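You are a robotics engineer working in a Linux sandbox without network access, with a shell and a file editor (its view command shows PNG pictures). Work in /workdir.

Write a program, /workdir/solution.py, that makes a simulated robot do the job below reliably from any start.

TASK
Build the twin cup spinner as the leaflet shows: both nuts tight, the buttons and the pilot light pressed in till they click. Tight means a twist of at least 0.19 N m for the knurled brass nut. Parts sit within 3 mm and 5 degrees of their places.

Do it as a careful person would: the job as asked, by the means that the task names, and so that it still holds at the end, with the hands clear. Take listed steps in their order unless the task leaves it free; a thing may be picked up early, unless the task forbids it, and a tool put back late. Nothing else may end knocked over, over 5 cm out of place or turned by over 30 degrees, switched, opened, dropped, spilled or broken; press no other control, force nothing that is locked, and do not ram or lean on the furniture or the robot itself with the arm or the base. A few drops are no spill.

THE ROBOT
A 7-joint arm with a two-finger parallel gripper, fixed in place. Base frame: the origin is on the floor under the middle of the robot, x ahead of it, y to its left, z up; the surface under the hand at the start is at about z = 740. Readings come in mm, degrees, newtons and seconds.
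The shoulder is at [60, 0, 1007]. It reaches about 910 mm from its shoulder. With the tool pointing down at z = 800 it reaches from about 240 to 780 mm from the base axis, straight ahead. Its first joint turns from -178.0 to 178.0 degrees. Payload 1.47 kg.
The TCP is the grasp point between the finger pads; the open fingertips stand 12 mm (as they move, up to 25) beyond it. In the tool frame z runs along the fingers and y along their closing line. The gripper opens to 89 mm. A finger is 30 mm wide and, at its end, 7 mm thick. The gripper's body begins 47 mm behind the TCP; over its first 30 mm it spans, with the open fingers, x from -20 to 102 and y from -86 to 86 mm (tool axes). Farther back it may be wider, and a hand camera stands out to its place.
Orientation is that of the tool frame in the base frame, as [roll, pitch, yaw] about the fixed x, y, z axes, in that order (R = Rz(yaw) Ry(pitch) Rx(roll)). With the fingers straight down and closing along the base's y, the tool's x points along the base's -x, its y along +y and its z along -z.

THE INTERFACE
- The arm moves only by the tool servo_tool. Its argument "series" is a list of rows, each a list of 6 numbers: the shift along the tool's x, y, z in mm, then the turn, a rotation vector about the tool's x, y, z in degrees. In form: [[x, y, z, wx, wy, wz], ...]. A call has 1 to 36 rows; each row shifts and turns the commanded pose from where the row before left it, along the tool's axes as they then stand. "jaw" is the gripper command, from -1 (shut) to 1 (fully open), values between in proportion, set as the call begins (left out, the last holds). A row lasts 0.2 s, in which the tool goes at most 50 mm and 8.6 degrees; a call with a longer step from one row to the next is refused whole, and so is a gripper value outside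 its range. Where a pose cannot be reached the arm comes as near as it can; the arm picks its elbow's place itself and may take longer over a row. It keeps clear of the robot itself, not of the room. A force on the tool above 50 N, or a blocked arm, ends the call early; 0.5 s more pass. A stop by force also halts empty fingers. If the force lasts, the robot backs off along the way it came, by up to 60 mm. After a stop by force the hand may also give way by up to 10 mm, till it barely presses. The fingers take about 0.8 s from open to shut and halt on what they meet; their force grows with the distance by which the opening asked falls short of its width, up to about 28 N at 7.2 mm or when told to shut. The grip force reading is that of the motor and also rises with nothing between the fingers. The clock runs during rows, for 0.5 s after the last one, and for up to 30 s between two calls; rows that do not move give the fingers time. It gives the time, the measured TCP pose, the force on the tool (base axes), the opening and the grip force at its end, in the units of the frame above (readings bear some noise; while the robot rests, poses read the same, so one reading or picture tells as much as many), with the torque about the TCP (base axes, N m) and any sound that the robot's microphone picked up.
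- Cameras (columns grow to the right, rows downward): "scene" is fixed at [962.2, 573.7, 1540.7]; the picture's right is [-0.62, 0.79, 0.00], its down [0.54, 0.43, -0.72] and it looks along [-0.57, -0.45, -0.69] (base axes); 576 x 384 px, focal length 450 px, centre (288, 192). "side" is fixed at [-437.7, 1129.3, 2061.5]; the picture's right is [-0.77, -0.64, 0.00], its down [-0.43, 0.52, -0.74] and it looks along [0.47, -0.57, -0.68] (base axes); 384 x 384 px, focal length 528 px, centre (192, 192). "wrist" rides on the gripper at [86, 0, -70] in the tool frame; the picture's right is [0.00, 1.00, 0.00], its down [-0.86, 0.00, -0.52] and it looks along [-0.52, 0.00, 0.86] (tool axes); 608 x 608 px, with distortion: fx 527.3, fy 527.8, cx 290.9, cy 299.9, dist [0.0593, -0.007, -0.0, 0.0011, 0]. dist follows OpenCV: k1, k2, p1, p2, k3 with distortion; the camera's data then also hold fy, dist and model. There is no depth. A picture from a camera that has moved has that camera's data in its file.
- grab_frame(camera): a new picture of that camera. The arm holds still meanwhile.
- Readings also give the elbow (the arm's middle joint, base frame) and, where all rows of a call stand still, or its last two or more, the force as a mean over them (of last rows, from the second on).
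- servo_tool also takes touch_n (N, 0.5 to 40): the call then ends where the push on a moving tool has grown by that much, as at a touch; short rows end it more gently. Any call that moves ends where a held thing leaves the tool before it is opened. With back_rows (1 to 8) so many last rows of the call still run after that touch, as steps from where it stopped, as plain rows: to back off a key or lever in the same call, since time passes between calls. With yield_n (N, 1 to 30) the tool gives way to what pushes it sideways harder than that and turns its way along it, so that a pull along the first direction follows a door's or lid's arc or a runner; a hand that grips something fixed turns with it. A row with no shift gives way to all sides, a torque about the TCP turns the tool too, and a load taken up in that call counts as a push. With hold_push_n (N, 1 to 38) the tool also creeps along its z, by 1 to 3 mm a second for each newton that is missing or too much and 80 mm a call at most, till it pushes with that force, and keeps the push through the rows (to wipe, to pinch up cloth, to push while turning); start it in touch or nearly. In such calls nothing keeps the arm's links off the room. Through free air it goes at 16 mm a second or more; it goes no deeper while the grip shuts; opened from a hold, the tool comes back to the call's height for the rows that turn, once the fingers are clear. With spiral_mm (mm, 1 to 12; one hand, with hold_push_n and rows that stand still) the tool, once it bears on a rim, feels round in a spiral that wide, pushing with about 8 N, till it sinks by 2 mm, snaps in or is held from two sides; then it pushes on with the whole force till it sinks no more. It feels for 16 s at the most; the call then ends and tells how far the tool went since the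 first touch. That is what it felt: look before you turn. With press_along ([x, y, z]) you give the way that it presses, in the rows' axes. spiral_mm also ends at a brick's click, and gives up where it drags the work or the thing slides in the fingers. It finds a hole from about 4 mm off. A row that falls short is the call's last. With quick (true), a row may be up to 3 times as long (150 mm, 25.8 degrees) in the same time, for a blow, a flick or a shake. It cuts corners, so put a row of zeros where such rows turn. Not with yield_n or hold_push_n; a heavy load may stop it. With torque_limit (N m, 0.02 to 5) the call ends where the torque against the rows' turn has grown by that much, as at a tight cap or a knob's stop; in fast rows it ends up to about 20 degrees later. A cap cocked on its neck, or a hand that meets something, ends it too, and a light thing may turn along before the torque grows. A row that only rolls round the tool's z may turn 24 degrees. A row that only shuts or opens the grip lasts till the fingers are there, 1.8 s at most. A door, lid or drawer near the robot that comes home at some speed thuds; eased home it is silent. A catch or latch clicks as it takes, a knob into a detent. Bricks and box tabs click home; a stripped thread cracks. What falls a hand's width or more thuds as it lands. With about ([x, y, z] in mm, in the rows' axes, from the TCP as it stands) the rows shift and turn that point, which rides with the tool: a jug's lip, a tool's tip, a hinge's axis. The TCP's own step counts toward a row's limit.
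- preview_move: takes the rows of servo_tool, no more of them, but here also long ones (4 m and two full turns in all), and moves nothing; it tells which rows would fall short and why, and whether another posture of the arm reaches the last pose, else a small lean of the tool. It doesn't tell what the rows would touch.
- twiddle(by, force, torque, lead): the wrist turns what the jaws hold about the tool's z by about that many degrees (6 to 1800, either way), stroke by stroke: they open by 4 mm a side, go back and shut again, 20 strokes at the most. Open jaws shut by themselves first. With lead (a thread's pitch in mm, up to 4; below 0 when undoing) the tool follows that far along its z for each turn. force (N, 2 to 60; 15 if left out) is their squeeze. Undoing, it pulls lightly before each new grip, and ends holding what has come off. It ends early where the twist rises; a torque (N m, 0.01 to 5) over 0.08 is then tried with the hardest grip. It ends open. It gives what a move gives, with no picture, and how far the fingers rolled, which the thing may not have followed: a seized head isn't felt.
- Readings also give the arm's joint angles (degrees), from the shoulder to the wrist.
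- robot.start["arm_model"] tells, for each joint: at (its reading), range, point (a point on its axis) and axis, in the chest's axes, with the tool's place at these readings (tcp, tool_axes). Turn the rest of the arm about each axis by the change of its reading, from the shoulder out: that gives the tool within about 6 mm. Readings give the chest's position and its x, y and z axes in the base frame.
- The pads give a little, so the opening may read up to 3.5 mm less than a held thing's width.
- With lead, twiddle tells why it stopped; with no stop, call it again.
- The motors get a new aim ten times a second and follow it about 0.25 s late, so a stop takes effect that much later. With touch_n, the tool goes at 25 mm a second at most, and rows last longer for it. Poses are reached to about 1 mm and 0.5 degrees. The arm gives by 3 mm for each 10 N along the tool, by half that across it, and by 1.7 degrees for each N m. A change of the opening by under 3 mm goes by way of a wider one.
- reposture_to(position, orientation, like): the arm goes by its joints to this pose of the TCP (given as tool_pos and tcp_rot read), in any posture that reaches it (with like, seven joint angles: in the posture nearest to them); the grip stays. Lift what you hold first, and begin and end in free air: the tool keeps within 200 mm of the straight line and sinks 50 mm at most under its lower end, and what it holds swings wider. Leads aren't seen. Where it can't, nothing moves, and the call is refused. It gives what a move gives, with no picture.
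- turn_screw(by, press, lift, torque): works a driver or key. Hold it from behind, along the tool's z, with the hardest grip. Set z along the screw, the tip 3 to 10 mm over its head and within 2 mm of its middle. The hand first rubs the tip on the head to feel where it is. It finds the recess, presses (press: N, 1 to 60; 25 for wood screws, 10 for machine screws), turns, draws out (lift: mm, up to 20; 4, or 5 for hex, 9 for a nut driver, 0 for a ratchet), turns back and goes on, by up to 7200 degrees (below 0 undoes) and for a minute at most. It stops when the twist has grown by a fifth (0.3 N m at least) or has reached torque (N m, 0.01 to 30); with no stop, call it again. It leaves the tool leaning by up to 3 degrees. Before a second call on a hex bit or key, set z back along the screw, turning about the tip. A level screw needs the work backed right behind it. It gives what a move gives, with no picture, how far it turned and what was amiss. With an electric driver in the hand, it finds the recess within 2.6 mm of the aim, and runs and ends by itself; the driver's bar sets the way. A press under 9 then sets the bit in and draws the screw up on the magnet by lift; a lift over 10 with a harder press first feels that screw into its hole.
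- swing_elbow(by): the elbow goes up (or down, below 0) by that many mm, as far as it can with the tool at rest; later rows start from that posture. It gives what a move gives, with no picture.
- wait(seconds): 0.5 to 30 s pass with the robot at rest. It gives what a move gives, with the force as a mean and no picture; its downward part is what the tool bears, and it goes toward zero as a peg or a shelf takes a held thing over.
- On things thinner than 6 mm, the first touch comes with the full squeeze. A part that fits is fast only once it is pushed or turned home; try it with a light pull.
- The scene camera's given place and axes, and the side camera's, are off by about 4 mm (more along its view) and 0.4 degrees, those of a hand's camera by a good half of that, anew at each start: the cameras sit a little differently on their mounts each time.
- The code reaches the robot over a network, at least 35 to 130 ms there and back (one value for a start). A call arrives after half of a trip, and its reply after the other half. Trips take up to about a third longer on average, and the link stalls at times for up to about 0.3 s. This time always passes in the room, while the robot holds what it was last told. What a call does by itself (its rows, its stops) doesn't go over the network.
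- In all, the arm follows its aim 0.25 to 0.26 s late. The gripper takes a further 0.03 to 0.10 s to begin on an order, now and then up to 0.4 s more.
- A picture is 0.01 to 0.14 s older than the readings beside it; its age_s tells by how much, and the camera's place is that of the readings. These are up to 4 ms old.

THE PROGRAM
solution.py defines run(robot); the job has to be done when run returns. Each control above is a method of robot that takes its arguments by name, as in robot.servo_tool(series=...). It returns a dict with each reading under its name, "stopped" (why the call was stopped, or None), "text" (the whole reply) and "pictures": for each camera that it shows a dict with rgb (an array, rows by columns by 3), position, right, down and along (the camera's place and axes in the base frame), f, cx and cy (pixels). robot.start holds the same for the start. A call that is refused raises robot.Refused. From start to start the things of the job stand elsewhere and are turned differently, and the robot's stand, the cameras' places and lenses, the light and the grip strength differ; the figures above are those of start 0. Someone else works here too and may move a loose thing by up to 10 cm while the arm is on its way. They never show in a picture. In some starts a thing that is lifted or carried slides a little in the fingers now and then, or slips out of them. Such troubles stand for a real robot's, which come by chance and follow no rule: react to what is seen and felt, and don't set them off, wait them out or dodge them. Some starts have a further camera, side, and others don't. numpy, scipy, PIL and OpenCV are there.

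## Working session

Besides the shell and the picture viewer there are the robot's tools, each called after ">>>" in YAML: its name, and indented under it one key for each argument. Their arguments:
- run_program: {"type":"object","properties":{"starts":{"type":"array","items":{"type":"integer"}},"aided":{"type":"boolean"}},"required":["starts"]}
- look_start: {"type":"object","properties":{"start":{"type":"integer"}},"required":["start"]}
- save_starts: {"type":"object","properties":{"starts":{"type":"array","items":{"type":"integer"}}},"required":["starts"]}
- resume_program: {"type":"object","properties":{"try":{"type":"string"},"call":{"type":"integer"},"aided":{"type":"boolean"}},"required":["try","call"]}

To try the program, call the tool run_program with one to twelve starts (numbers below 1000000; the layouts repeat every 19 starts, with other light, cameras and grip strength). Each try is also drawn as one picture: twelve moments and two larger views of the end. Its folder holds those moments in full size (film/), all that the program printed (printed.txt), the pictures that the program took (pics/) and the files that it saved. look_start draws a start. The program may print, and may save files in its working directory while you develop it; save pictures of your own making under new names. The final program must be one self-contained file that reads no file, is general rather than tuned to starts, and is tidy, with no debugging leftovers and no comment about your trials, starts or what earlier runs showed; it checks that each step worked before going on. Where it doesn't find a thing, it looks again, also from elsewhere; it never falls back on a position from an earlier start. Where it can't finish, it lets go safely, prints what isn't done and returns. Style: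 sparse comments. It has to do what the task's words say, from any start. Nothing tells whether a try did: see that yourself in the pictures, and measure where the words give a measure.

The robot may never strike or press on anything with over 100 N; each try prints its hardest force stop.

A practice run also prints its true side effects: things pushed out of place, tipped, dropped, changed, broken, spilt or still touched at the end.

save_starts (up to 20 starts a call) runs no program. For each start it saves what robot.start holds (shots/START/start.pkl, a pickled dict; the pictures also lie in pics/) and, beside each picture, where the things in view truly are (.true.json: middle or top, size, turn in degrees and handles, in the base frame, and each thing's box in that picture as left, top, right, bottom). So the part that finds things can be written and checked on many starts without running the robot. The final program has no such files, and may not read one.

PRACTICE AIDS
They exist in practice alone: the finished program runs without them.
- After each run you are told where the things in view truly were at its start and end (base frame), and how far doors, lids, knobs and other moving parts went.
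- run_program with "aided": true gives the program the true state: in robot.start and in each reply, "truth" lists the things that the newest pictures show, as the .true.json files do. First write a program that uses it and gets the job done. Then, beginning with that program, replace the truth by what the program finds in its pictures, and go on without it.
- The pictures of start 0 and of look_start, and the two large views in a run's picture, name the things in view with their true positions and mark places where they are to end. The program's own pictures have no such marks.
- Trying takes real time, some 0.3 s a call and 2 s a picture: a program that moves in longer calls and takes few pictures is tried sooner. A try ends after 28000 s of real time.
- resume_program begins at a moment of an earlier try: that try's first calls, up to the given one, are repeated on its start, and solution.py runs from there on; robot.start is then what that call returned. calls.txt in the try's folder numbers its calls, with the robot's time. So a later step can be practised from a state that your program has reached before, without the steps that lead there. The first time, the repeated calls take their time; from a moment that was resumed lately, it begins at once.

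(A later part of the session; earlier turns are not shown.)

```bash
cd /workdir && cat src/a_geom.py src/b_shape.py src/c_parts.py
```

```text
"""Builds the twin cup spinner. Lengths are in mm, poses are 4 x 4 matrices."""
import collections
import contextlib
import functools
import itertools

import cv2
import numpy as np
from scipy.fft import fft2, fftfreq, ifft2
from scipy.optimize import least_squares
from scipy.spatial.transform import Rotation

X, Y, Z = np.eye(3)
norm = np.linalg.norm


# ---------------------------------------------------------------- geometry

def unit(v):
    v = np.asarray(v, float)
    return v / np.maximum(norm(v, axis=-1, keepdims=True), 1e-9)


def turn(axis, degrees):
    return Rotation.from_rotvec(unit(axis) * np.radians(degrees)).as_matrix()


def pose(p=(0, 0, 0), R=None):
    T = np.eye(4)
    T[:3, 3] = p
    if R is not None:
        T[:3, :3] = R
    return T


def inv(T):
    return pose(-T[:3, :3].T @ T[:3, 3], T[:3, :3].T)


def apply(T, points):
    return np.asarray(points, float) @ T[:3, :3].T + T[:3, 3]


def shifted(T, d):
    return pose(T[:3, 3] + d, T[:3, :3])


def rotvec(R):
    return Rotation.from_matrix(R).as_rotvec()


def small_pose(d):
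    return pose(d[:3], Rotation.from_rotvec(d[3:6]).as_matrix())


def angle(a, b):
    return float(np.degrees(np.arccos(np.clip(unit(a) @ unit(b), -1, 1))))


def swing(a, b):
    """The shortest turn that takes direction a to b."""
    axis = np.cross(a, b)
    if norm(axis) < 1e-6:
        axis = np.cross(a, X if abs(unit(a)[0]) < 0.9 else Y)
    return turn(axis, angle(a, b))


def frame_yz(y, z):
    z = unit(z)
    y = unit(y - (y @ z) * z)
    return np.column_stack([np.cross(y, z), y, z])


def heading(v):
    return float(np.degrees(np.arctan2(v[1], v[0])))


def wrap(degrees):
    return (degrees + 180) % 360 - 180


def ramp(x, zero, one):
    return np.clip((x - zero) / (one - zero), 0, 1)


def best(scored, count):
    return [item for _, item in sorted(scored, key=lambda row: -row[0])[:count]]


# ---------------------------------------------------------------- shapes

SHADED = ["steel", "purple", "grey", "pink"]


def box(xs, ys, zs, stuff, soft=0.0):
    """A box whose edges are rounded by soft."""
    low, high = np.sort([xs, ys, zs], 1).T.astype(float)
    return dict(T=pose((low + high) / 2), half=(high - low) / 2, slope=None, stuff=stuff, soft=soft)


def rod(radius, span, stuff, soft=0.0, at=(0, 0, 0), axis=Z):
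    """A cylinder, or a cone for a pair of radii, over a span of its axis."""
    r0, r1 = np.broadcast_to(radius, 2)
    half = np.array([r0 + r1, r0 + r1, span[1] - span[0]]) / 2
    T = pose(np.array(at) + axis * np.mean(span), swing(Z, axis))
    return dict(T=T, half=half, slope=(r1 - r0) / (2 * half[2]), stuff=stuff, soft=soft)


def walls(at, half, thick, zs, stuff, soft=0.0):
    (x, y), (a, b) = at, half
    return [side for s in (-1, 1) for side in (
        box((x + s * a, x + s * (a - thick)), (y - b, y + b), zs, stuff, soft),
        box((x - a + thick / 2, x + a - thick / 2), (y + s * b, y + s * (b - thick)), zs, stuff, soft))]


class Shape:
    """A union of boxes and rods, with points along its edges and over its skin."""

    def __init__(self, solids, pitch):
        self.solids, self.pitch = solids, pitch
        self.R = np.array([s["T"][:3, :3] for s in solids])
        self.p = np.array([s["T"][:3, 3] for s in solids])
        self.half = np.array([s["half"] for s in solids])
        self.round = np.array([s["slope"] is not None for s in solids])
        self.slope = np.array([s["slope"] or 0.0 for s in solids])
        self.soft = np.array([s["soft"] for s in solids])
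        self.stuff = np.array([s["stuff"] for s in solids] + ["air"])
        self.edge, self.tangent, self.edge_of = self.gather(self.rims)
        self.skin, self.normal, self.skin_of = self.gather(self.faces, lift=0.1)
        self.cloud = np.vstack([self.edge, self.skin])
        self.radius = norm(self.cloud, axis=1).max()

    def steps(self, half, pitch=None):
        n = max(1, int(round(2 * half / (pitch or self.pitch))))
        return ((np.arange(n) + 0.5) / n * 2 - 1) * half

    def ring(self, radius, pitch=None):
        a = self.steps(np.pi * max(radius, 2), pitch) / max(radius, 2)
        return np.column_stack([np.cos(a), np.sin(a), 0 * a])

    def rims(self, half, slope):
        if slope is not None:
            for z in (-half[2], half[2]):
                out = self.ring(half[0], min(self.pitch, half[0] / 2))
                yield out * (half[0] + slope * z) + z * Z, np.cross(Z, out)
            return
        for k, a, b in itertools.product(range(3), (-1, 1), (-1, 1)):
            along = np.eye(3)[k]
            yield np.outer(self.steps(half[k]), along) + np.roll([0, a, b], k) * half, along

    def faces(self, half, slope):
        pitch = 1.6 * self.pitch
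        if slope is not None:
            out = self.ring(half[0], pitch)
            for z in self.steps(half[2], pitch):
                yield out * (half[0] + slope * z) + z * Z, unit(out - slope * Z)
            for s in (-1, 1):
                middle = (half[0] + slope * s * half[2]) / 2
                for r in middle + self.steps(middle, pitch):
                    yield self.ring(r, pitch) * r + s * half[2] * Z, s * Z
            return
        for k, s in itertools.product(range(3), (-1, 1)):
            spans = [[s * half[j]] if j == k else self.steps(half[j], pitch) for j in range(3)]
            yield np.array(list(itertools.product(*spans))), s * np.eye(3)[k]

    def gather(self, source, lift=0.0):
        rows = [(apply(s["T"], p), np.broadcast_to(d, p.shape) @ s["T"][:3, :3].T, np.full(len(p), i))
                for i, s in enumerate(self.solids) for p, d in source(s["half"], s["slope"])]
        points, directions, owner = (np.concatenate(column) for column in zip(*rows))
        outside = self.distance(points + lift * directions) > (0.01 if lift else -0.1)
        return points[outside], directions[outside], owner[outside]

    def distance(self, points):
        """Signed distance of points from the shape."""
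        local = (points[None] - self.p[:, None]) @ self.R
        d = np.abs(local) - self.half[:, None]
        rods = local[self.round]
        d[self.round, :, 0] = (norm(rods[..., :2], axis=2) - self.half[self.round, :1]
                               - self.slope[self.round, None] * np.clip(rods[..., 2], -self.half[self.round, 2:],
                                                                        self.half[self.round, 2:]))
        d[self.round, :, 1] = -1e3
        return (norm(np.maximum(d, 0), axis=2) + np.minimum(d.max(2), 0)).min(0)

    def cast(self, eye, rays, shrink=0.0):
        """For each ray the distance to the first solid it meets, that solid (-1: none) and the face's axis."""
        o = (eye - self.p)[:, None] @ self.R
        d = rays @ self.R
        d[np.abs(d) < 1e-9] = 1e-9
        half = np.maximum(self.half - shrink, 1e-3)[:, None]
        near, far = (-np.sign(d) * half - o) / d, (np.sign(d) * half - o) / d
        k = self.round
        if k.any():
            o, d, slope = o[k], d[k], self.slope[k, None]
            r, dr = half[k, :, 0] + slope * o[..., 2], slope * d[..., 2]
            a = (d[..., :2] ** 2).sum(2) - dr ** 2
            b = (o[..., :2] * d[..., :2]).sum(2) - r * dr
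            square = b * b - a * ((o[..., :2] ** 2).sum(2) - r * r)
            root = np.sqrt(np.maximum(square, 0))
            enter = np.where((a < 0) & (dr < 0), -1e9, (-b - root) / a)
            near[k, :, 0] = near[k, :, 1] = np.where(square < 0, 1e9, enter)
            far[k, :, 0] = far[k, :, 1] = np.where((a < 0) & (dr > 0), 1e8, (-b + root) / a)
        first = near.max(2)
        first[(first > far.min(2)) | (first < 0)] = 1e9
        solid, ray = first.argmin(0), np.arange(len(rays))
        depth = first[solid, ray]
        return depth, np.where(depth < 1e9, solid, -1), near[solid, ray].argmax(1)

    def hides(self, eye, points, shrink=0.08):
        return self.cast(eye, unit(points - eye), shrink)[0] < norm(points - eye, axis=1) - 0.3

    def outline(self, eye, pixel):
        """The edges that show from the eye: points, tangents, the stuff on both sides and their solids."""
        rows = [(self.edge, self.tangent, self.edge_of)]
        for i in np.flatnonzero(self.round & (self.half[:, 2] > 0.3)):
            o, (r, _, h), slope = (eye - self.p[i]) @ self.R[i], self.half[i], self.slope[i]
            cosine = (r + slope * o[2]) / max(norm(o[:2]), 1e-6)
            for s in (-1, 1) if abs(cosine) < 1 else ():
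                a = np.arctan2(o[1], o[0]) + s * np.arccos(cosine)
                out = np.array([np.cos(a), np.sin(a), 0])
                p = (r * out + np.outer(self.steps(h), Z + slope * out)) @ self.R[i].T + self.p[i]
                rows.append((p, np.tile(self.R[i] @ unit(Z + slope * out), (len(p), 1)), np.full(len(p), i)))
        points, tangents, owner = (np.concatenate(column) for column in zip(*rows))
        seen = ~self.hides(eye, points)
        points, tangents, owner = points[seen], tangents[seen], owner[seen]
        rays = unit(points - eye)
        aside = unit(np.cross(rays, tangents))
        across = 1.5 * pixel * aside
        (d0, s0, f0), (d1, s1, f1) = (self.cast(eye, unit(rays + s * across)) for s in (-1, 1))
        sides = np.column_stack([self.stuff[s0], self.stuff[s1]])
        close = [self.stuff[self.cast(eye, unit(rays + s * across))[1]] for s in (-0.15, 0.15)]
        border = (sides[:, 0] != sides[:, 1]) & (close[0] != close[1])
        crease = (sides[:, 0] == sides[:, 1]) & np.isin(sides[:, 0], SHADED) & ((f0 != f1) | (np.abs(d0 - d1) > 6))
        real = border | crease
        points = points - (self.soft[owner] * self.bulge(points, owner, aside))[:, None] * aside
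        return points[real], tangents[real], sides[real], owner[real]

    def bulge(self, points, owner, aside):
        """How far sharp edges stand out past ones rounded by 1, seen from the side."""
        local = np.einsum("ni,nij->nj", points - self.p[owner], self.R[owner])
        corner = np.sign(local)
        corner[self.round[owner], :2] = unit(local[self.round[owner], :2])
        reach = np.einsum("nij,nj,ni->n", self.R[owner], corner, aside)
        return reach - np.clip(reach, -1, 1)


# ---------------------------------------------------------------- models
# The work frame lies on the board under the plate, with x away from the robot and y toward the motors.

TABLE, PLATE_TOP, STUD_TOP = -12.0, 6.0, 118.0
SIDES = (-1, 1)

PLATE = Shape([box((-105, 105), (-137, 155), (0, PLATE_TOP), "plate")] + [solid for s in SIDES for solid in (
    *walls((42 * s, 118), (26.3, 13.3), 2.5, (PLATE_TOP, 49), "black"),
    *walls((42 * s, -12), (24.4, 8.3), 2.7, (PLATE_TOP, 20), "black"),
    *walls((42 * s, -86), (30.7, 43.8), 2.7, (PLATE_TOP, 11), "black"),
    box((17 * s, 67 * s), (106, 130), (PLATE_TOP, 37), "black"),
    rod(3, (PLATE_TOP, STUD_TOP), "steel", at=(84 * s, 124, 0)))], 5)

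RACKS = Shape([box((-3, 113), ys, (0, 33), "wood") for ys in ((-198, -184), (-312, -298))]
              + [box((-64, -46), (y - 5, y + 5), (0, 17), "wood") for y in (-195, -255, -315, -375)]
              + [rod(r, (0, 8), "wood", at=(-155, y, 0)) for r, y in ((11, 110), (13, 170), (13, 230))]
              + [rod(3, (0, 22), "wood", at=(-80, y, 0)) for y in (320, 380)], 8)

FURNITURE = Shape([box((-200, 140), (-421, 421), (TABLE, 0), "wood"), box((-450, 430), (-750, -690), (TABLE, 700), "wall")]
                  + [box((172 + 15 * k, 430), (-310, 190), (TABLE, 15 + 23 * k), "card") for k in range(13)], 60)

MOTOR = Shape([box((-22, -2), (-23, 23), (-26, 26), "steel", 2),
               rod(13.5, (-38, -22), "brass", 3, at=(0, 0, 4), axis=X),
               rod(3, (-2, 12), "steel", at=(0, 0, 2), axis=X),
               box((12, 16), (-9.45, 9.45), (-7.2, 8), "black"),
               box((12, 38), (-9.45, 9.45), (-7.2, -4.5), "black")]
              + [box((12, 38), (6.7 * s, 9.45 * s), (-7.2, 8), "black") for s in SIDES], 3)

TUBE = Shape([rod(6.92, (-47, 47), "steel")] + [rod(4.3, (47 * s - 0.05, 47 * s + 0.05), "hole") for s in SIDES], 3.5)

HOOD = Shape([box((-26.5, 26.5), (-100, 100), (46, 49), "purple"),
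              box((-26.5, -23.5), (-100, 100), (-49, 49), "purple"),
              box((23.5, 26.5), (-100, 100), (16.5, 49), "purple"),
              box((-22.3, 22.3), (-100.05, -99.95), (-12, 18), "label")]
             + [box((23.5, 26.5), ys, (-49, 49), "purple") for ys in ((-100, -49), (-35, 35), (49, 100))]
             + [box((-26.5, 26.5), (97 * s, 100 * s), (-49, 49), "purple") for s in SIDES]
             + [rod(r, (48.95, 49.05), "hole", at=(0, y, 0))
                for r, y in ((3.6, -84), (8.1, -38), (6.1, 0), (8.1, 38), (3.6, 84))], 6)

# Polished brass mirrors the colours around it, so close up a nut is known by its outline alone.
NUT, PLAIN_NUT = (Shape([rod(12.45, (-2.9, 7), stuff), rod(7, (-7, -2.9), stuff)]
                        + [rod(3.7, (7 * s - 0.05, 7 * s + 0.05), "hole") for s in SIDES], 2) for stuff in ("brass", "steel"))

BUTTON = Shape([rod(7.8, (-11, -3.5), "black", 1), rod(10.65, (-3.5, 4.9), "steel"), rod(8.85, (4.9, 9.7), "red", 1.2)], 1.8)

PILOT = Shape([rod(5.7, (-11, -3.1), "black", 1), rod(8.25, (-3.1, 5.1), "steel"), rod(6.35, (5.1, 10), "green", 1.3)], 1.5)

POST = Shape([box((-5, 5), (-20.9, 20.9), (-23, 15.4), "grey")]
             + [box((-5, 5), ys, (-23, 22.4), "grey") for ys in ((-20.9, -14.5), (-7.5, 7.5), (14.5, 20.9))], 2.3)

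ROLLER = Shape([rod(3, (-5.8, 5.8), "steel")] + [rod(8.9, span, "yellow", 1.2) for span in ((5.8, 13.5), (-13.5, -5.8))], 1.8)

PAN = Shape([box((-39.8, 39.8), (-26.9, 26.9), (-8, -5.3), "pink", 3.8),
             *walls((0, 0), (39.8, 26.9), 2.8, (-5.4, 8.2), "pink", 1)], 4)

FOAM_ARM = Shape([box((-5.9, 5.9), (-5.9, 5.9), (-105, -80), "steel"), rod(10.9, (-80, 34.4), "white"),
                  rod(23.8, (34.4, 94.2), "orange"), rod((23.8, 18.7), (94.2, 105), "orange")], 3.5)


def fingertip(width):
    """How far the fingertips stand beyond the TCP."""
    return np.sqrt(55 ** 2 - (width / 2 - 8.9) ** 2) - 29.9


@functools.lru_cache(None)
def fingers(width):
    h, t = width / 2, fingertip(width)
    return Shape([solid for s in SIDES for solid in (
        box((-15, 15), (s * h, s * (h + 7)), (t - 39, t), "black"),
        box((-11, 11), (s * h, s * (h + 13)), (t - 39, t - 15), "black"),
        box((-17, 17), (s * (h + 2), s * (h + 19)), (t - 56, t - 38), "black"),
        box((-19, 19), (s * (h + 2), s * (h + 35)), (-48, t - 55), "black"))], 4)


PALM = Shape([box((-22, 104), (-86, 86), (-77, -47), "black"), box((-45, 125), (-86, 86), (-180, -77), "black")], 9)
```

```bash
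cd /workdir && cat src/d_see.py src/e_kinds.py
```

```text
# ---------------------------------------------------------------- pictures

# stuff: hue, half its range, least chroma
TINTS = {"red": (8, 21, 0.5), "pink": (-18, 19, 0.28), "purple": (-47, 24, 0.28), "green": (145, 38, 0.35),
         "orange": (58, 10, 0.8), "yellow": (81, 12, 0.6), "brass": (83, 17, 0.56)}
WOOD = np.array([180, 153, 118])


def likeness(stuff, rgb):
    """How much colours look like a stuff, from 0 to 1; None for a stuff with no colour of its own."""
    if stuff not in TINTS and stuff not in ("black", "grey", "white"):
        return None
    logs = np.log(rgb + 4)
    a, b = logs[..., 0] - logs[..., 1], logs[..., 1] - logs[..., 2]
    chroma, light = np.hypot(a, b), rgb[..., 1]
    if stuff in TINTS:
        hue, half, least = TINTS[stuff]
        off = np.abs(wrap(np.degrees(np.arctan2(b, a)) - hue))
        return ramp(off, half + 4, half - 4) * ramp(chroma, 0.8 * least, 1.2 * least)
    if stuff == "black":
        return ramp(light, 100, 60) * ramp(chroma, 0.7, 0.45)
    return ramp(chroma, 0.36, 0.22) * (ramp(light, 50, 100) if stuff == "white" else ramp(light, 190, 150))


def sample(image, uv):
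    flat = np.ascontiguousarray(uv, np.float32).reshape(-1, uv.shape[-2], 2)
    out = cv2.remap(image, flat, None, cv2.INTER_LINEAR, borderMode=cv2.BORDER_REPLICATE)
    return out.reshape(uv.shape[:-1] + image.shape[2:])


class Camera:
    """What is known of the wrist camera: its mount, its colour gains and the work frame that it looks at."""

    def __init__(self, picture, tool):
        self.mount = inv(tool) @ pose(picture["position"], frame_yz(np.array(picture["down"]), picture["along"]))
        self.gain = np.ones(3, np.float32)
        self.work = np.eye(4)


class View:
    def __init__(self, picture, camera, hand, width):
        self.rgb, self.camera, self.hand, self.fingers = picture["rgb"], camera, hand, fingers(round(width))
        self.focal = np.array([picture["f"], picture.get("fy", picture["f"])])
        self.centre = np.array([picture["cx"], picture["cy"]])
        self.dist = np.array(picture.get("dist", np.zeros(5)), float)
        self.size = np.array(self.rgb.shape[1::-1])
        self.smooth = cv2.GaussianBlur(self.rgb.astype(np.float32), (0, 0), 0.7)

    @property
    def tool(self):
        return inv(self.camera.work) @ self.hand

    @property
    def T(self):
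        return self.tool @ self.camera.mount

    @property
    def eye(self):
        return self.T[:3, 3]

    def colours(self, uv):
        return sample(self.smooth, uv) * self.camera.gain

    def project(self, points):
        local = apply(inv(self.T), points)
        depth = np.maximum(local[..., 2], 5)
        x, y = np.clip(local[..., 0] / depth, -1.5, 1.5), np.clip(local[..., 1] / depth, -1.5, 1.5)
        k1, k2, p1, p2, k3 = self.dist
        r2 = x * x + y * y
        radial = 1 + r2 * (k1 + r2 * (k2 + r2 * k3))
        return np.stack([x * radial + 2 * p1 * x * y + p2 * (r2 + 2 * x * x),
                         y * radial + 2 * p2 * x * y + p1 * (r2 + 2 * y * y)], -1) * self.focal + self.centre

    def rays(self, uv):
        K = np.array([[self.focal[0], 0, self.centre[0]], [0, self.focal[1], self.centre[1]], [0, 0, 1]])
        xy = cv2.undistortPoints(np.array(uv, float).reshape(-1, 1, 2), K, self.dist)[:, 0]
        return unit(np.column_stack([xy, np.ones(len(xy))])) @ self.T[:3, :3].T

    def at_height(self, uv, z):
        rays = self.rays(uv)
        return self.eye + rays * ((z - self.eye[2]) / np.minimum(rays[:, 2], -0.05))[:, None]

    def shows(self, points, others=()):
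        """Which points lie in the picture, hidden neither by the fingers nor by other shapes."""
        uv, eye = self.project(points), self.eye
        seen = ((uv > 3) & (uv < self.size - 4)).all(1)
        if not seen.any():
            return seen
        middle = points[seen].mean(0)
        ray, spread = unit(middle - eye), norm(points[seen] - middle, axis=1).max()
        for shape, T in [(self.fingers, self.tool), *others]:
            if seen.any() and norm(np.cross(T[:3, 3] - eye, ray)) < shape.radius + spread:
                back = inv(T)
                shrink = -0.3 if shape is self.fingers else 0.8
                seen[seen] = ~shape.hides(apply(back, eye), apply(back, points[seen]), shrink)
        return seen


Edges = collections.namedtuple("Edges", "points pixels normal offset worth sure")


def match(shape, T, view, reach, others):
    """Seeks the shape's edges in a picture, up to reach pixels across their run."""
    points, tangents, sides, _ = shape.outline(apply(inv(T), view.eye), 1 / view.focal[0])
    seen = view.shows(apply(T, points), others)
    if seen.sum() < 4:
        return None
    points, tangents, sides = points[seen], tangents[seen], sides[seen]
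    uv = view.project(apply(T, points))
    along = unit(view.project(apply(T, points + 0.1 * tangents)) - uv)
    normal = along[:, ::-1] * (-1, 1)
    steps = np.arange(-reach - 2.5, reach + 2.6, 0.5)
    lines = uv[:, None] + steps[:, None] * normal[:, None]
    left, middle, right = view.colours(np.array([lines + k * along[:, None] for k in (-1.5, 0, 1.5)]))
    profile, steps = (left + middle + right) / 3, steps[4:-4]
    slope = profile[:, 5:-3] - profile[:, 3:-5]
    steep = norm(slope, axis=2)
    sure = (steep - 0.5 * norm((right - left)[:, 4:-4], axis=2) - 1) / (profile[:, 4:-4, 1] + 40)
    sure = np.maximum(sure, 0) / (np.abs(sure) + 0.04)
    sure[:, 1:-1] *= (steep[:, 1:-1] >= steep[:, 2:]) & (steep[:, 1:-1] > steep[:, :-2])
    sure[:, [0, -1]] = 0
    dark = np.isin(sides, ("black", "hole"))
    sure[slope.sum(2) * (1.0 * dark[:, :1] - dark[:, 1:]) < 0] *= 0.2
    border = sides[:, 0] != sides[:, 1]
    for stuff in set(sides[border].flat):
        rows = border & (sides == stuff).any(1)
        like = likeness(stuff, profile[rows])
        if like is not None:
            first = sides[rows, :1] == stuff
            inner, outer = np.where(first, like[:, :-8], like[:, 8:]), np.where(first, like[:, 8:], like[:, :-8])
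            trust = 0.75 if stuff in TINTS else 0.4
            outer *= ~(sides[rows] == "hole").any(1, keepdims=True) * (1 if stuff in TINTS else 0.3)
            sure[rows] *= (1 - trust * (1 - inner)) * (1 - 0.8 * trust * outer)
    row, k = np.arange(len(uv)), (sure * np.exp(-(steps / reach) ** 2)).argmax(1).clip(1, len(steps) - 2)
    a, b, c = steep[row, k - 1], steep[row, k], steep[row, k + 1]
    offset = steps[k] + np.clip(0.25 * (a - c) / np.minimum(a - 2 * b + c, -1e-6), -0.25, 0.25)
    return Edges(points, uv + offset[:, None] * normal, normal, offset, np.where(border, 1, 0.5), sure[row, k])


def fit(shape, T, views, slack, reaches=(6, 3, 2), others=(), axes=np.eye(3), mount_slack=(1e-4, 1e-4), prior=None):
    """Lays the shape's edges on the pictures; slack is how far it may be off along and about the axes."""
    camera, prior = views[0].camera, T if prior is None else prior
    slack = np.r_[slack, np.repeat(mount_slack, 3)] * np.tile(np.repeat([1, np.pi / 180], 3), 2)
    mount = camera.mount
    for reach in reaches:
        found = [(view, match(shape, T, view, reach, others)) for view in views]
        for _ in range(3):
            moved = inv(mount) @ camera.mount
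            H = np.diag(slack ** -2.0)
            g = H @ np.r_[(T[:3, 3] - prior[:3, 3]) @ axes, rotvec(T[:3, :3] @ prior[:3, :3].T) @ axes,
                          moved[:3, 3], rotvec(moved[:3, :3])]
            for view, edges in found:
                if edges is None:
                    continue
                points, pixels, normal, _, worth, sure = edges
                C, points = view.T, apply(T, points)
                miss = ((view.project(points) - pixels) * normal).sum(1)
                local = apply(inv(C), points)
                pull = np.column_stack([normal, -(normal * local[:, :2]).sum(1) / local[:, 2]])
                pull *= view.focal[0] / local[:, 2:]
                force = pull @ C[:3, :3].T
                J = np.hstack([force @ axes, np.cross(points - T[:3, 3], force) @ axes, -pull, -np.cross(local, pull)])
                scale = max(0.7, reach / 2.5)
                weight = worth * sure / (scale ** 2 + miss ** 2) / 3
                H += J.T @ (J * weight[:, None])
                g += J.T @ (weight * miss)
            step = -np.linalg.solve(H, g)
            T = pose(T[:3, 3] + axes @ step[:3], Rotation.from_rotvec(axes @ step[3:6]).as_matrix() @ T[:3, :3])
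            if mount_slack[0] > 0.01:
                camera.mount = camera.mount @ small_pose(step[6:])
    return T


def facing(shape, T, view):
    """The skin that faces the camera: points, their stuff and how large they look."""
    eye = apply(inv(T), view.eye)
    area = (unit(eye - shape.skin) * shape.normal).sum(1)
    front = area > 0.15
    front[front] = ~shape.hides(eye, shape.skin[front])
    return apply(T, shape.skin[front]), shape.stuff[shape.skin_of[front]], area[front] * (1.6 * shape.pitch) ** 2


def colouring(shape, colours, stuffs, area):
    """For each stuff, how much of its skin has a fitting colour, and how much shows."""
    tally = {}
    for stuff in set(stuffs):
        rows = stuffs == stuff
        like = likeness(stuff, colours[rows])
        if like is None:
            foreign = [likeness(other, colours[rows]) for other in set(shape.stuff) & set(TINTS)]
            if stuff == "hole" or not foreign:
                continue
            like = 1 - 0.6 * np.max(foreign, 0)
        tally[stuff] = np.array([like @ area[rows], area[rows].sum()])
    return tally


def blend(tallies):
    sums = [sum(tally.get(stuff, 0) for tally in tallies) for stuff in set().union(*tallies)]
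    return np.average([good / total for good, total in sums], weights=[total ** 0.5 for _, total in sums]) if sums else 1.0


def hits(edges, reach):
    return np.minimum(1, 1.5 * edges.sure) * np.exp(-(1.2 * edges.offset / reach) ** 2)


def agreement(shape, T, views, others=(), reach=2):
    """How well the pictures bear out a pose, from 0 to 1."""
    found, expected, tallies = 0.0, 3.0, []
    for view in views:
        edges = match(shape, T, view, reach, others)
        if edges is None:
            continue
        parallel = (edges.normal @ edges.normal.T) ** 40 @ edges.worth
        found += np.average(hits(edges, reach), weights=edges.worth / np.sqrt(parallel)) * edges.worth.sum()
        expected += edges.worth.sum()
        points, stuffs, area = facing(shape, T, view)
        seen = view.shows(points, others)
        if seen.any():
            tallies.append(colouring(shape, view.colours(view.project(points[seen])), stuffs[seen], area[seen]))
    return found / expected * blend(tallies)


def duel(shape, poses, views, others):
    """By how many edge points the first of two poses beats the second, where their outlines differ."""
    lead = 0.0
    for view in views:
        both = [match(shape, T, view, 3, others) for T in poses]
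        if all(both):
            a, b = (view.project(apply(T, edges.points)) for T, edges in zip(poses, both))
            span = 0.8 * shape.pitch * view.focal[0] / norm(poses[0][:3, 3] - view.eye)
            for sign, edges, apart in ((1, both[0], b - a[:, None]), (-1, both[1], a - b[:, None])):
                shared = (np.abs(apart @ edges.normal[..., None])[..., 0] < 2) & (norm(apart, axis=2) < span + 2)
                lead += sign * (hits(edges, 3) - 0.3 * edges.worth ** 0.5)[~shared.any(1)].sum()
    return lead


# ---------------------------------------------------------------- kinds of parts

SPIN = [turn(Z, a) for a in range(0, 360, 15)]
SAME, HALF, QUARTERS, FLIP = SPIN[:1], SPIN[::12], SPIN[::6], turn(X, 180)
SPIN_AND_FLIP = SPIN + [FLIP @ S for S in SPIN]

STANDOFF = 50
MAKESHIFT = 120  # grips of this cost only serve to bring a part to a better spot

Grip = collections.namedtuple("Grip", "T width cost")


def grips(centres, axes, width, depths, offsets=(0,), cost=0.0):
    """Ways to take a part across an axis; depths are those of the fingertips past the centre, the best first."""
    return [Grip(pose(centre, frame_yz(axis, turn(axis, pitch) @ (-X if abs(axis[2]) > 0.1 else -Z)))
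                 @ pose((offset, 0, depth - fingertip(width))), width, cost + 5 * k + abs(offset))
            for centre, axis, pitch, (k, depth), offset
            in itertools.product(centres, axes, range(0, 360, 15), enumerate(depths), offsets)]


def bezel_grips(height, width):
    return (grips([(0, 0, height)], [Y], width, (3.8, 5.5), (0, -5, 5, -9, 9))
            + grips([(0, 0, height)], [Y], width, (2, 0.5), (0, -5, 5, -9, 9, -12, 12), cost=MAKESHIFT)
            + grips([(0, 0, -0.6)], [Z, -Z], 21, (5, 2, -1), (0, -9, 9), cost=MAKESHIFT))


@functools.lru_cache(None)
def swept(width, play):
    """Points of the fingers as they come in open and shut on a part."""
    return np.vstack([fingers(width).cloud, fingers(width + play // 2).edge, fingers(width + play).cloud]
                     + [fingers(width + play).edge - back * Z for back in (12, 30, STANDOFF)])


PALM_SWEPT = np.vstack([PALM.cloud, PALM.edge - STANDOFF * Z])


class Kind:
    """turns leave a part the same and lookalikes nearly so; rests point up once it has settled from up to tilt degrees."""

    def __init__(self, name, shape, turns, rests, grips, marks=(), lookalikes=(), flat_top=False, tilt=0, close_up=None):
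        self.name, self.shape, self.turns, self.rests, self.all_grips = name, shape, np.array(turns), unit(rests), grips
        self.marks, self.lookalikes, self.flat_top, self.close_up = marks, lookalikes, flat_top, close_up or shape
        self.tilts = [turn(Y, a) for a in sorted(range(-tilt, tilt + 1, 15), key=abs)]
        self.round = len(turns) >= len(SPIN)

    def grips(self):
        def clear(grip):
            points = apply(grip.T, swept(round(grip.width) + 2, 16))
            return (PALM.distance(apply(inv(grip.T), self.shape.edge)).min() > 3
                    and self.shape.distance(points[norm(points, axis=1) < self.shape.radius + 9]).min() > 0.3)
        return list(filter(clear, self.all_grips))

    def attitudes(self):
        if self.round or self.shape.radius > 100:
            ups = [turn(Y, a) @ Z for a in range(0, 181, 30)]
        else:
            ups = [unit(up) for up in itertools.product((0, 1, -1), repeat=3) if any(up)]
        distinct = {}
        for R in (S @ swing(up, Z) for up in ups for S in SPIN):
            distinct.setdefault(min(map(tuple, np.round(R @ self.turns + 1e-4, 2).reshape(-1, 9).tolist())), R)
        return list(distinct.values())

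    def nearest(self, T, goal):
        """The pose that equals T by symmetry and is turned most like the goal."""
        R = T[:3, :3] @ self.turns
        R = R[(R * goal[:3, :3]).sum((1, 2)).argmax()]
        return pose(T[:3, 3], swing(goal[:3, 2], R[:, 2]) @ goal[:3, :3] if self.round else R)

    def levelled(self, T):
        """The pose tipped onto the nearest side that the part can rest on."""
        up = max((self.rests @ self.turns).reshape(-1, 3), key=lambda up: T[2, :3] @ up)
        return pose(T[:3, 3], swing(T[:3, :3] @ up, Z) @ T[:3, :3])

    def apart(self, T, goal):
        R = self.nearest(T, goal)[:3, :3] @ goal[:3, :3].T
        return norm(T[:3, 3] - goal[:3, 3]), np.degrees(norm(rotvec(R)))


motor = Kind("motor", MOTOR, SAME, [Z, Y, -Y, X, -Z],
             grips([(-12, 0, 15)], [Y, -Y], 46, (12, 7, 3), (0, -6, 6))
             + grips([(-12, 0, 0), (-12, 0, -15)], [Y, -Y], 46, (8, 4), cost=20)
             + grips([(-12, 18 * a, 21 * b) for a in SIDES for b in SIDES], [X, -X], 20, (9, 6, 3), cost=60)
             + grips([(-12, y, 0) for y in (-12, 0, 12)], [Z, -Z], 52, (8, 3), cost=60)
             + grips([(-30, 0, 4)], [turn(X, a) @ Y for a in range(0, 360, 30)], 27, (5,), (-10, 10), cost=MAKESHIFT),
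             marks=("brass", "black"), lookalikes=[turn(X, a) for a in (90, 180, 270)])
tube = Kind("spacer tube", TUBE, SPIN_AND_FLIP, [Z, X],
            grips([(0, 0, 36)], [Y], 14, (12, 8, 4.5), (0, -6, 6, -12, 12))
            + grips([(0, 0, z) for z in (0, 18, 36)], [Y], 14, (5, 1), cost=MAKESHIFT),
            flat_top=True)
hood = Kind("hood", HOOD, SAME, [Z, -Z, Y, -Y, -X, X],
            grips([(0, 0, 36)], [X, -X], 53, (14, 8), (0, -20, 20))
            + grips([(0, y, 36 * s) for y in (-45, 0, 45) for s in SIDES], [X, -X], 53, (14,), cost=40)
            + grips([(0, 80 * a, 30 * b) for a in SIDES for b in SIDES], [X, -X], 53, (22, 14), cost=MAKESHIFT)
            + grips([(0, 98.5 * s, -45) for s in SIDES], [Y, -Y], 3, (13,), cost=MAKESHIFT)
            + grips([(0, 98.5 * s, -49) for s in SIDES], [Y, -Y], 3, (15,), (-7, 7), cost=MAKESHIFT + 15)
            + grips([(0, 98.5 * s, -49) for s in SIDES], [Y, -Y], 3, (17.5,), (-12.5, 12.5), cost=MAKESHIFT + 40),
            flat_top=True, lookalikes=[turn(Z, 180), FLIP, turn(Y, 180)])
nut = Kind("nut", NUT, SPIN, [Z, X, -Z],
           grips([(0, 0, 2)], [Y], 25.2, (5.5, 3.5), (0, -5, 5, -10, 10))
           + grips([(0, 0, 0)], [Z, -Z], 14, (7, 4, 0), (0, -8, 8), cost=10)
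           + grips([(0, 0, 2)], [Y], 25.2, (3.5, 1), (0, -5, 5, -10, 10, -13, 13), cost=MAKESHIFT),
           marks=("brass",), lookalikes=[FLIP], flat_top=True, tilt=30, close_up=PLAIN_NUT)
button = Kind("button", BUTTON, SPIN, [Z, X, -Z], bezel_grips(0.8, 21), marks=("red", "black"), tilt=15)
pilot = Kind("pilot light", PILOT, SPIN, [Z, X, -Z], bezel_grips(1.2, 17), marks=("green", "black"), tilt=15)
post = Kind("roller post", POST, HALF, [Z, X, Y, -Z],
            grips([(0, 0, 9)], [X], 10, (12, 7)) + grips([(0, 0, 10)], [Y], 42, (12, 7, 3), (0, -12, 12), cost=8)
            + grips([(0, 0, -10)], [Y], 42, (7, 3), (0, -12, 12), cost=20)
            + grips([(0, 0, -9), (0, 10, 0)], [X, -X], 10, (12, 7), cost=20),
            flat_top=True, lookalikes=[turn(X, a) for a in (90, 180, 270)])
roller = Kind("roller", ROLLER, SPIN_AND_FLIP, [X, Z],
              grips([(0, 0, 0)], [Z], 26.8, (7, 4), (0, -7, 7)) + grips([(0, 0, 0)], [Z], 26.8, (0,), (0, -12, 12), cost=40)
              + grips([(0, 0, 9.7)], [Y], 18, (4, 2), (0, -9, 9), cost=MAKESHIFT),
              marks=("yellow",), tilt=30)
pan = Kind("drip pan", PAN, HALF, [Z, -Z, X],
           grips([(0, 0, 2)], [Y], 54, (3.3, 1), (0, -10, 10)) + grips([(0, 0, 2)], [X], 80, (3.3,), (0, -12, 12), cost=60)
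           + grips([(28, 0, 0), (-28, 0, 0)], [Y], 54, (4, 1), (0, -10, 10), cost=40),
           marks=("pink",), lookalikes=[FLIP], flat_top=True, tilt=60)
foam_arm = Kind("foam arm", FOAM_ARM, QUARTERS, [X],
                grips([(0, 0, -38)], [S @ Y for S in SPIN[:6]], 21.8, (8, 5))
                + grips([(0, 0, 56)], [S @ Y for S in SPIN[:6]], 47.6, (10,), cost=40)
                + grips([(0, 0, 0)], [S @ Y for S in SPIN[:6]], 21.8, (8, 4), cost=40),
                marks=("orange",), lookalikes=[turn(Z, a) for a in (30, 60)])

# How far a fastener stands over its seat before it is tightened or pressed.
PROUD = {nut: 6.0, button: 1.2, pilot: 1.2}


class Place:
    """Where a part belongs; it is guided over the last entry mm, by the part at another place if it has a host."""

    def __init__(self, kind, at, R, entry, host=None):
        self.kind, self.T, self.entry, self.host = kind, pose(at, R), entry, host
        self.part, self.tries = None, 0

    def holds(self, T):
        """Whether a part at T sits here; a fastener may still stand proud."""
        proud = np.clip(T[2, 3] - self.T[2, 3], 0, PROUD.get(self.kind, 0))
        distance, twist = self.kind.apart(shifted(T, -proud * Z), self.T)
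        return distance < 2.6 and twist < (10 if self.kind in PROUD else 4.5)

    @property
    def goal(self):
        if self.host is None or self.host.part is None:
            return self.T
        host = self.host.kind.nearest(self.host.part.T, self.host.T)
        mate = apply(self.T, (0, 0, -92)) if self.kind is foam_arm else self.T[:3, 3]
        moved = (apply(host @ inv(self.host.T), mate) - mate) * (1, 1, 0)
        yaw = heading((host[:3, :3] @ self.host.T[:3, :3].T)[:, 0]) if self.kind is roller else 0
        return pose(self.T[:3, 3] + moved, turn(Z, yaw) @ self.T[:3, :3])


def leaflet():
    upright, across, lying = np.eye(3), turn(Z, -90), turn(X, 90)
    motors = [Place(motor, (-42 * s, 106, 62), across, 13) for s in SIDES]
    cover = Place(hood, (0, 124, 55), across, 112)
    posts = [Place(post, (-42 * s, -12, 29), across, 14) for s in SIDES]
    return [*motors,
            *(Place(tube, (-84 * s, 124, 53), upright, 112) for s in SIDES),
            cover,
            *(Place(nut, (-84 * s, 124, 111), upright, 14) for s in SIDES),
            Place(pilot, (0, 124, 107.1), upright, 8, cover),
            *(Place(button, (-38 * s, 124, 107.6), upright, 8, cover) for s in SIDES),
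            *posts,
            *(Place(roller, (host.T[0, 3] - 11 * s, -12, 47.5), lying, 13, host) for host in posts for s in SIDES),
            *(Place(pan, (-42 * s, -86, 14), across, 5) for s in SIDES),
            *(Place(foam_arm, (host.T[0, 3], -16.7, 64), lying, 13, host) for host in motors)]
```

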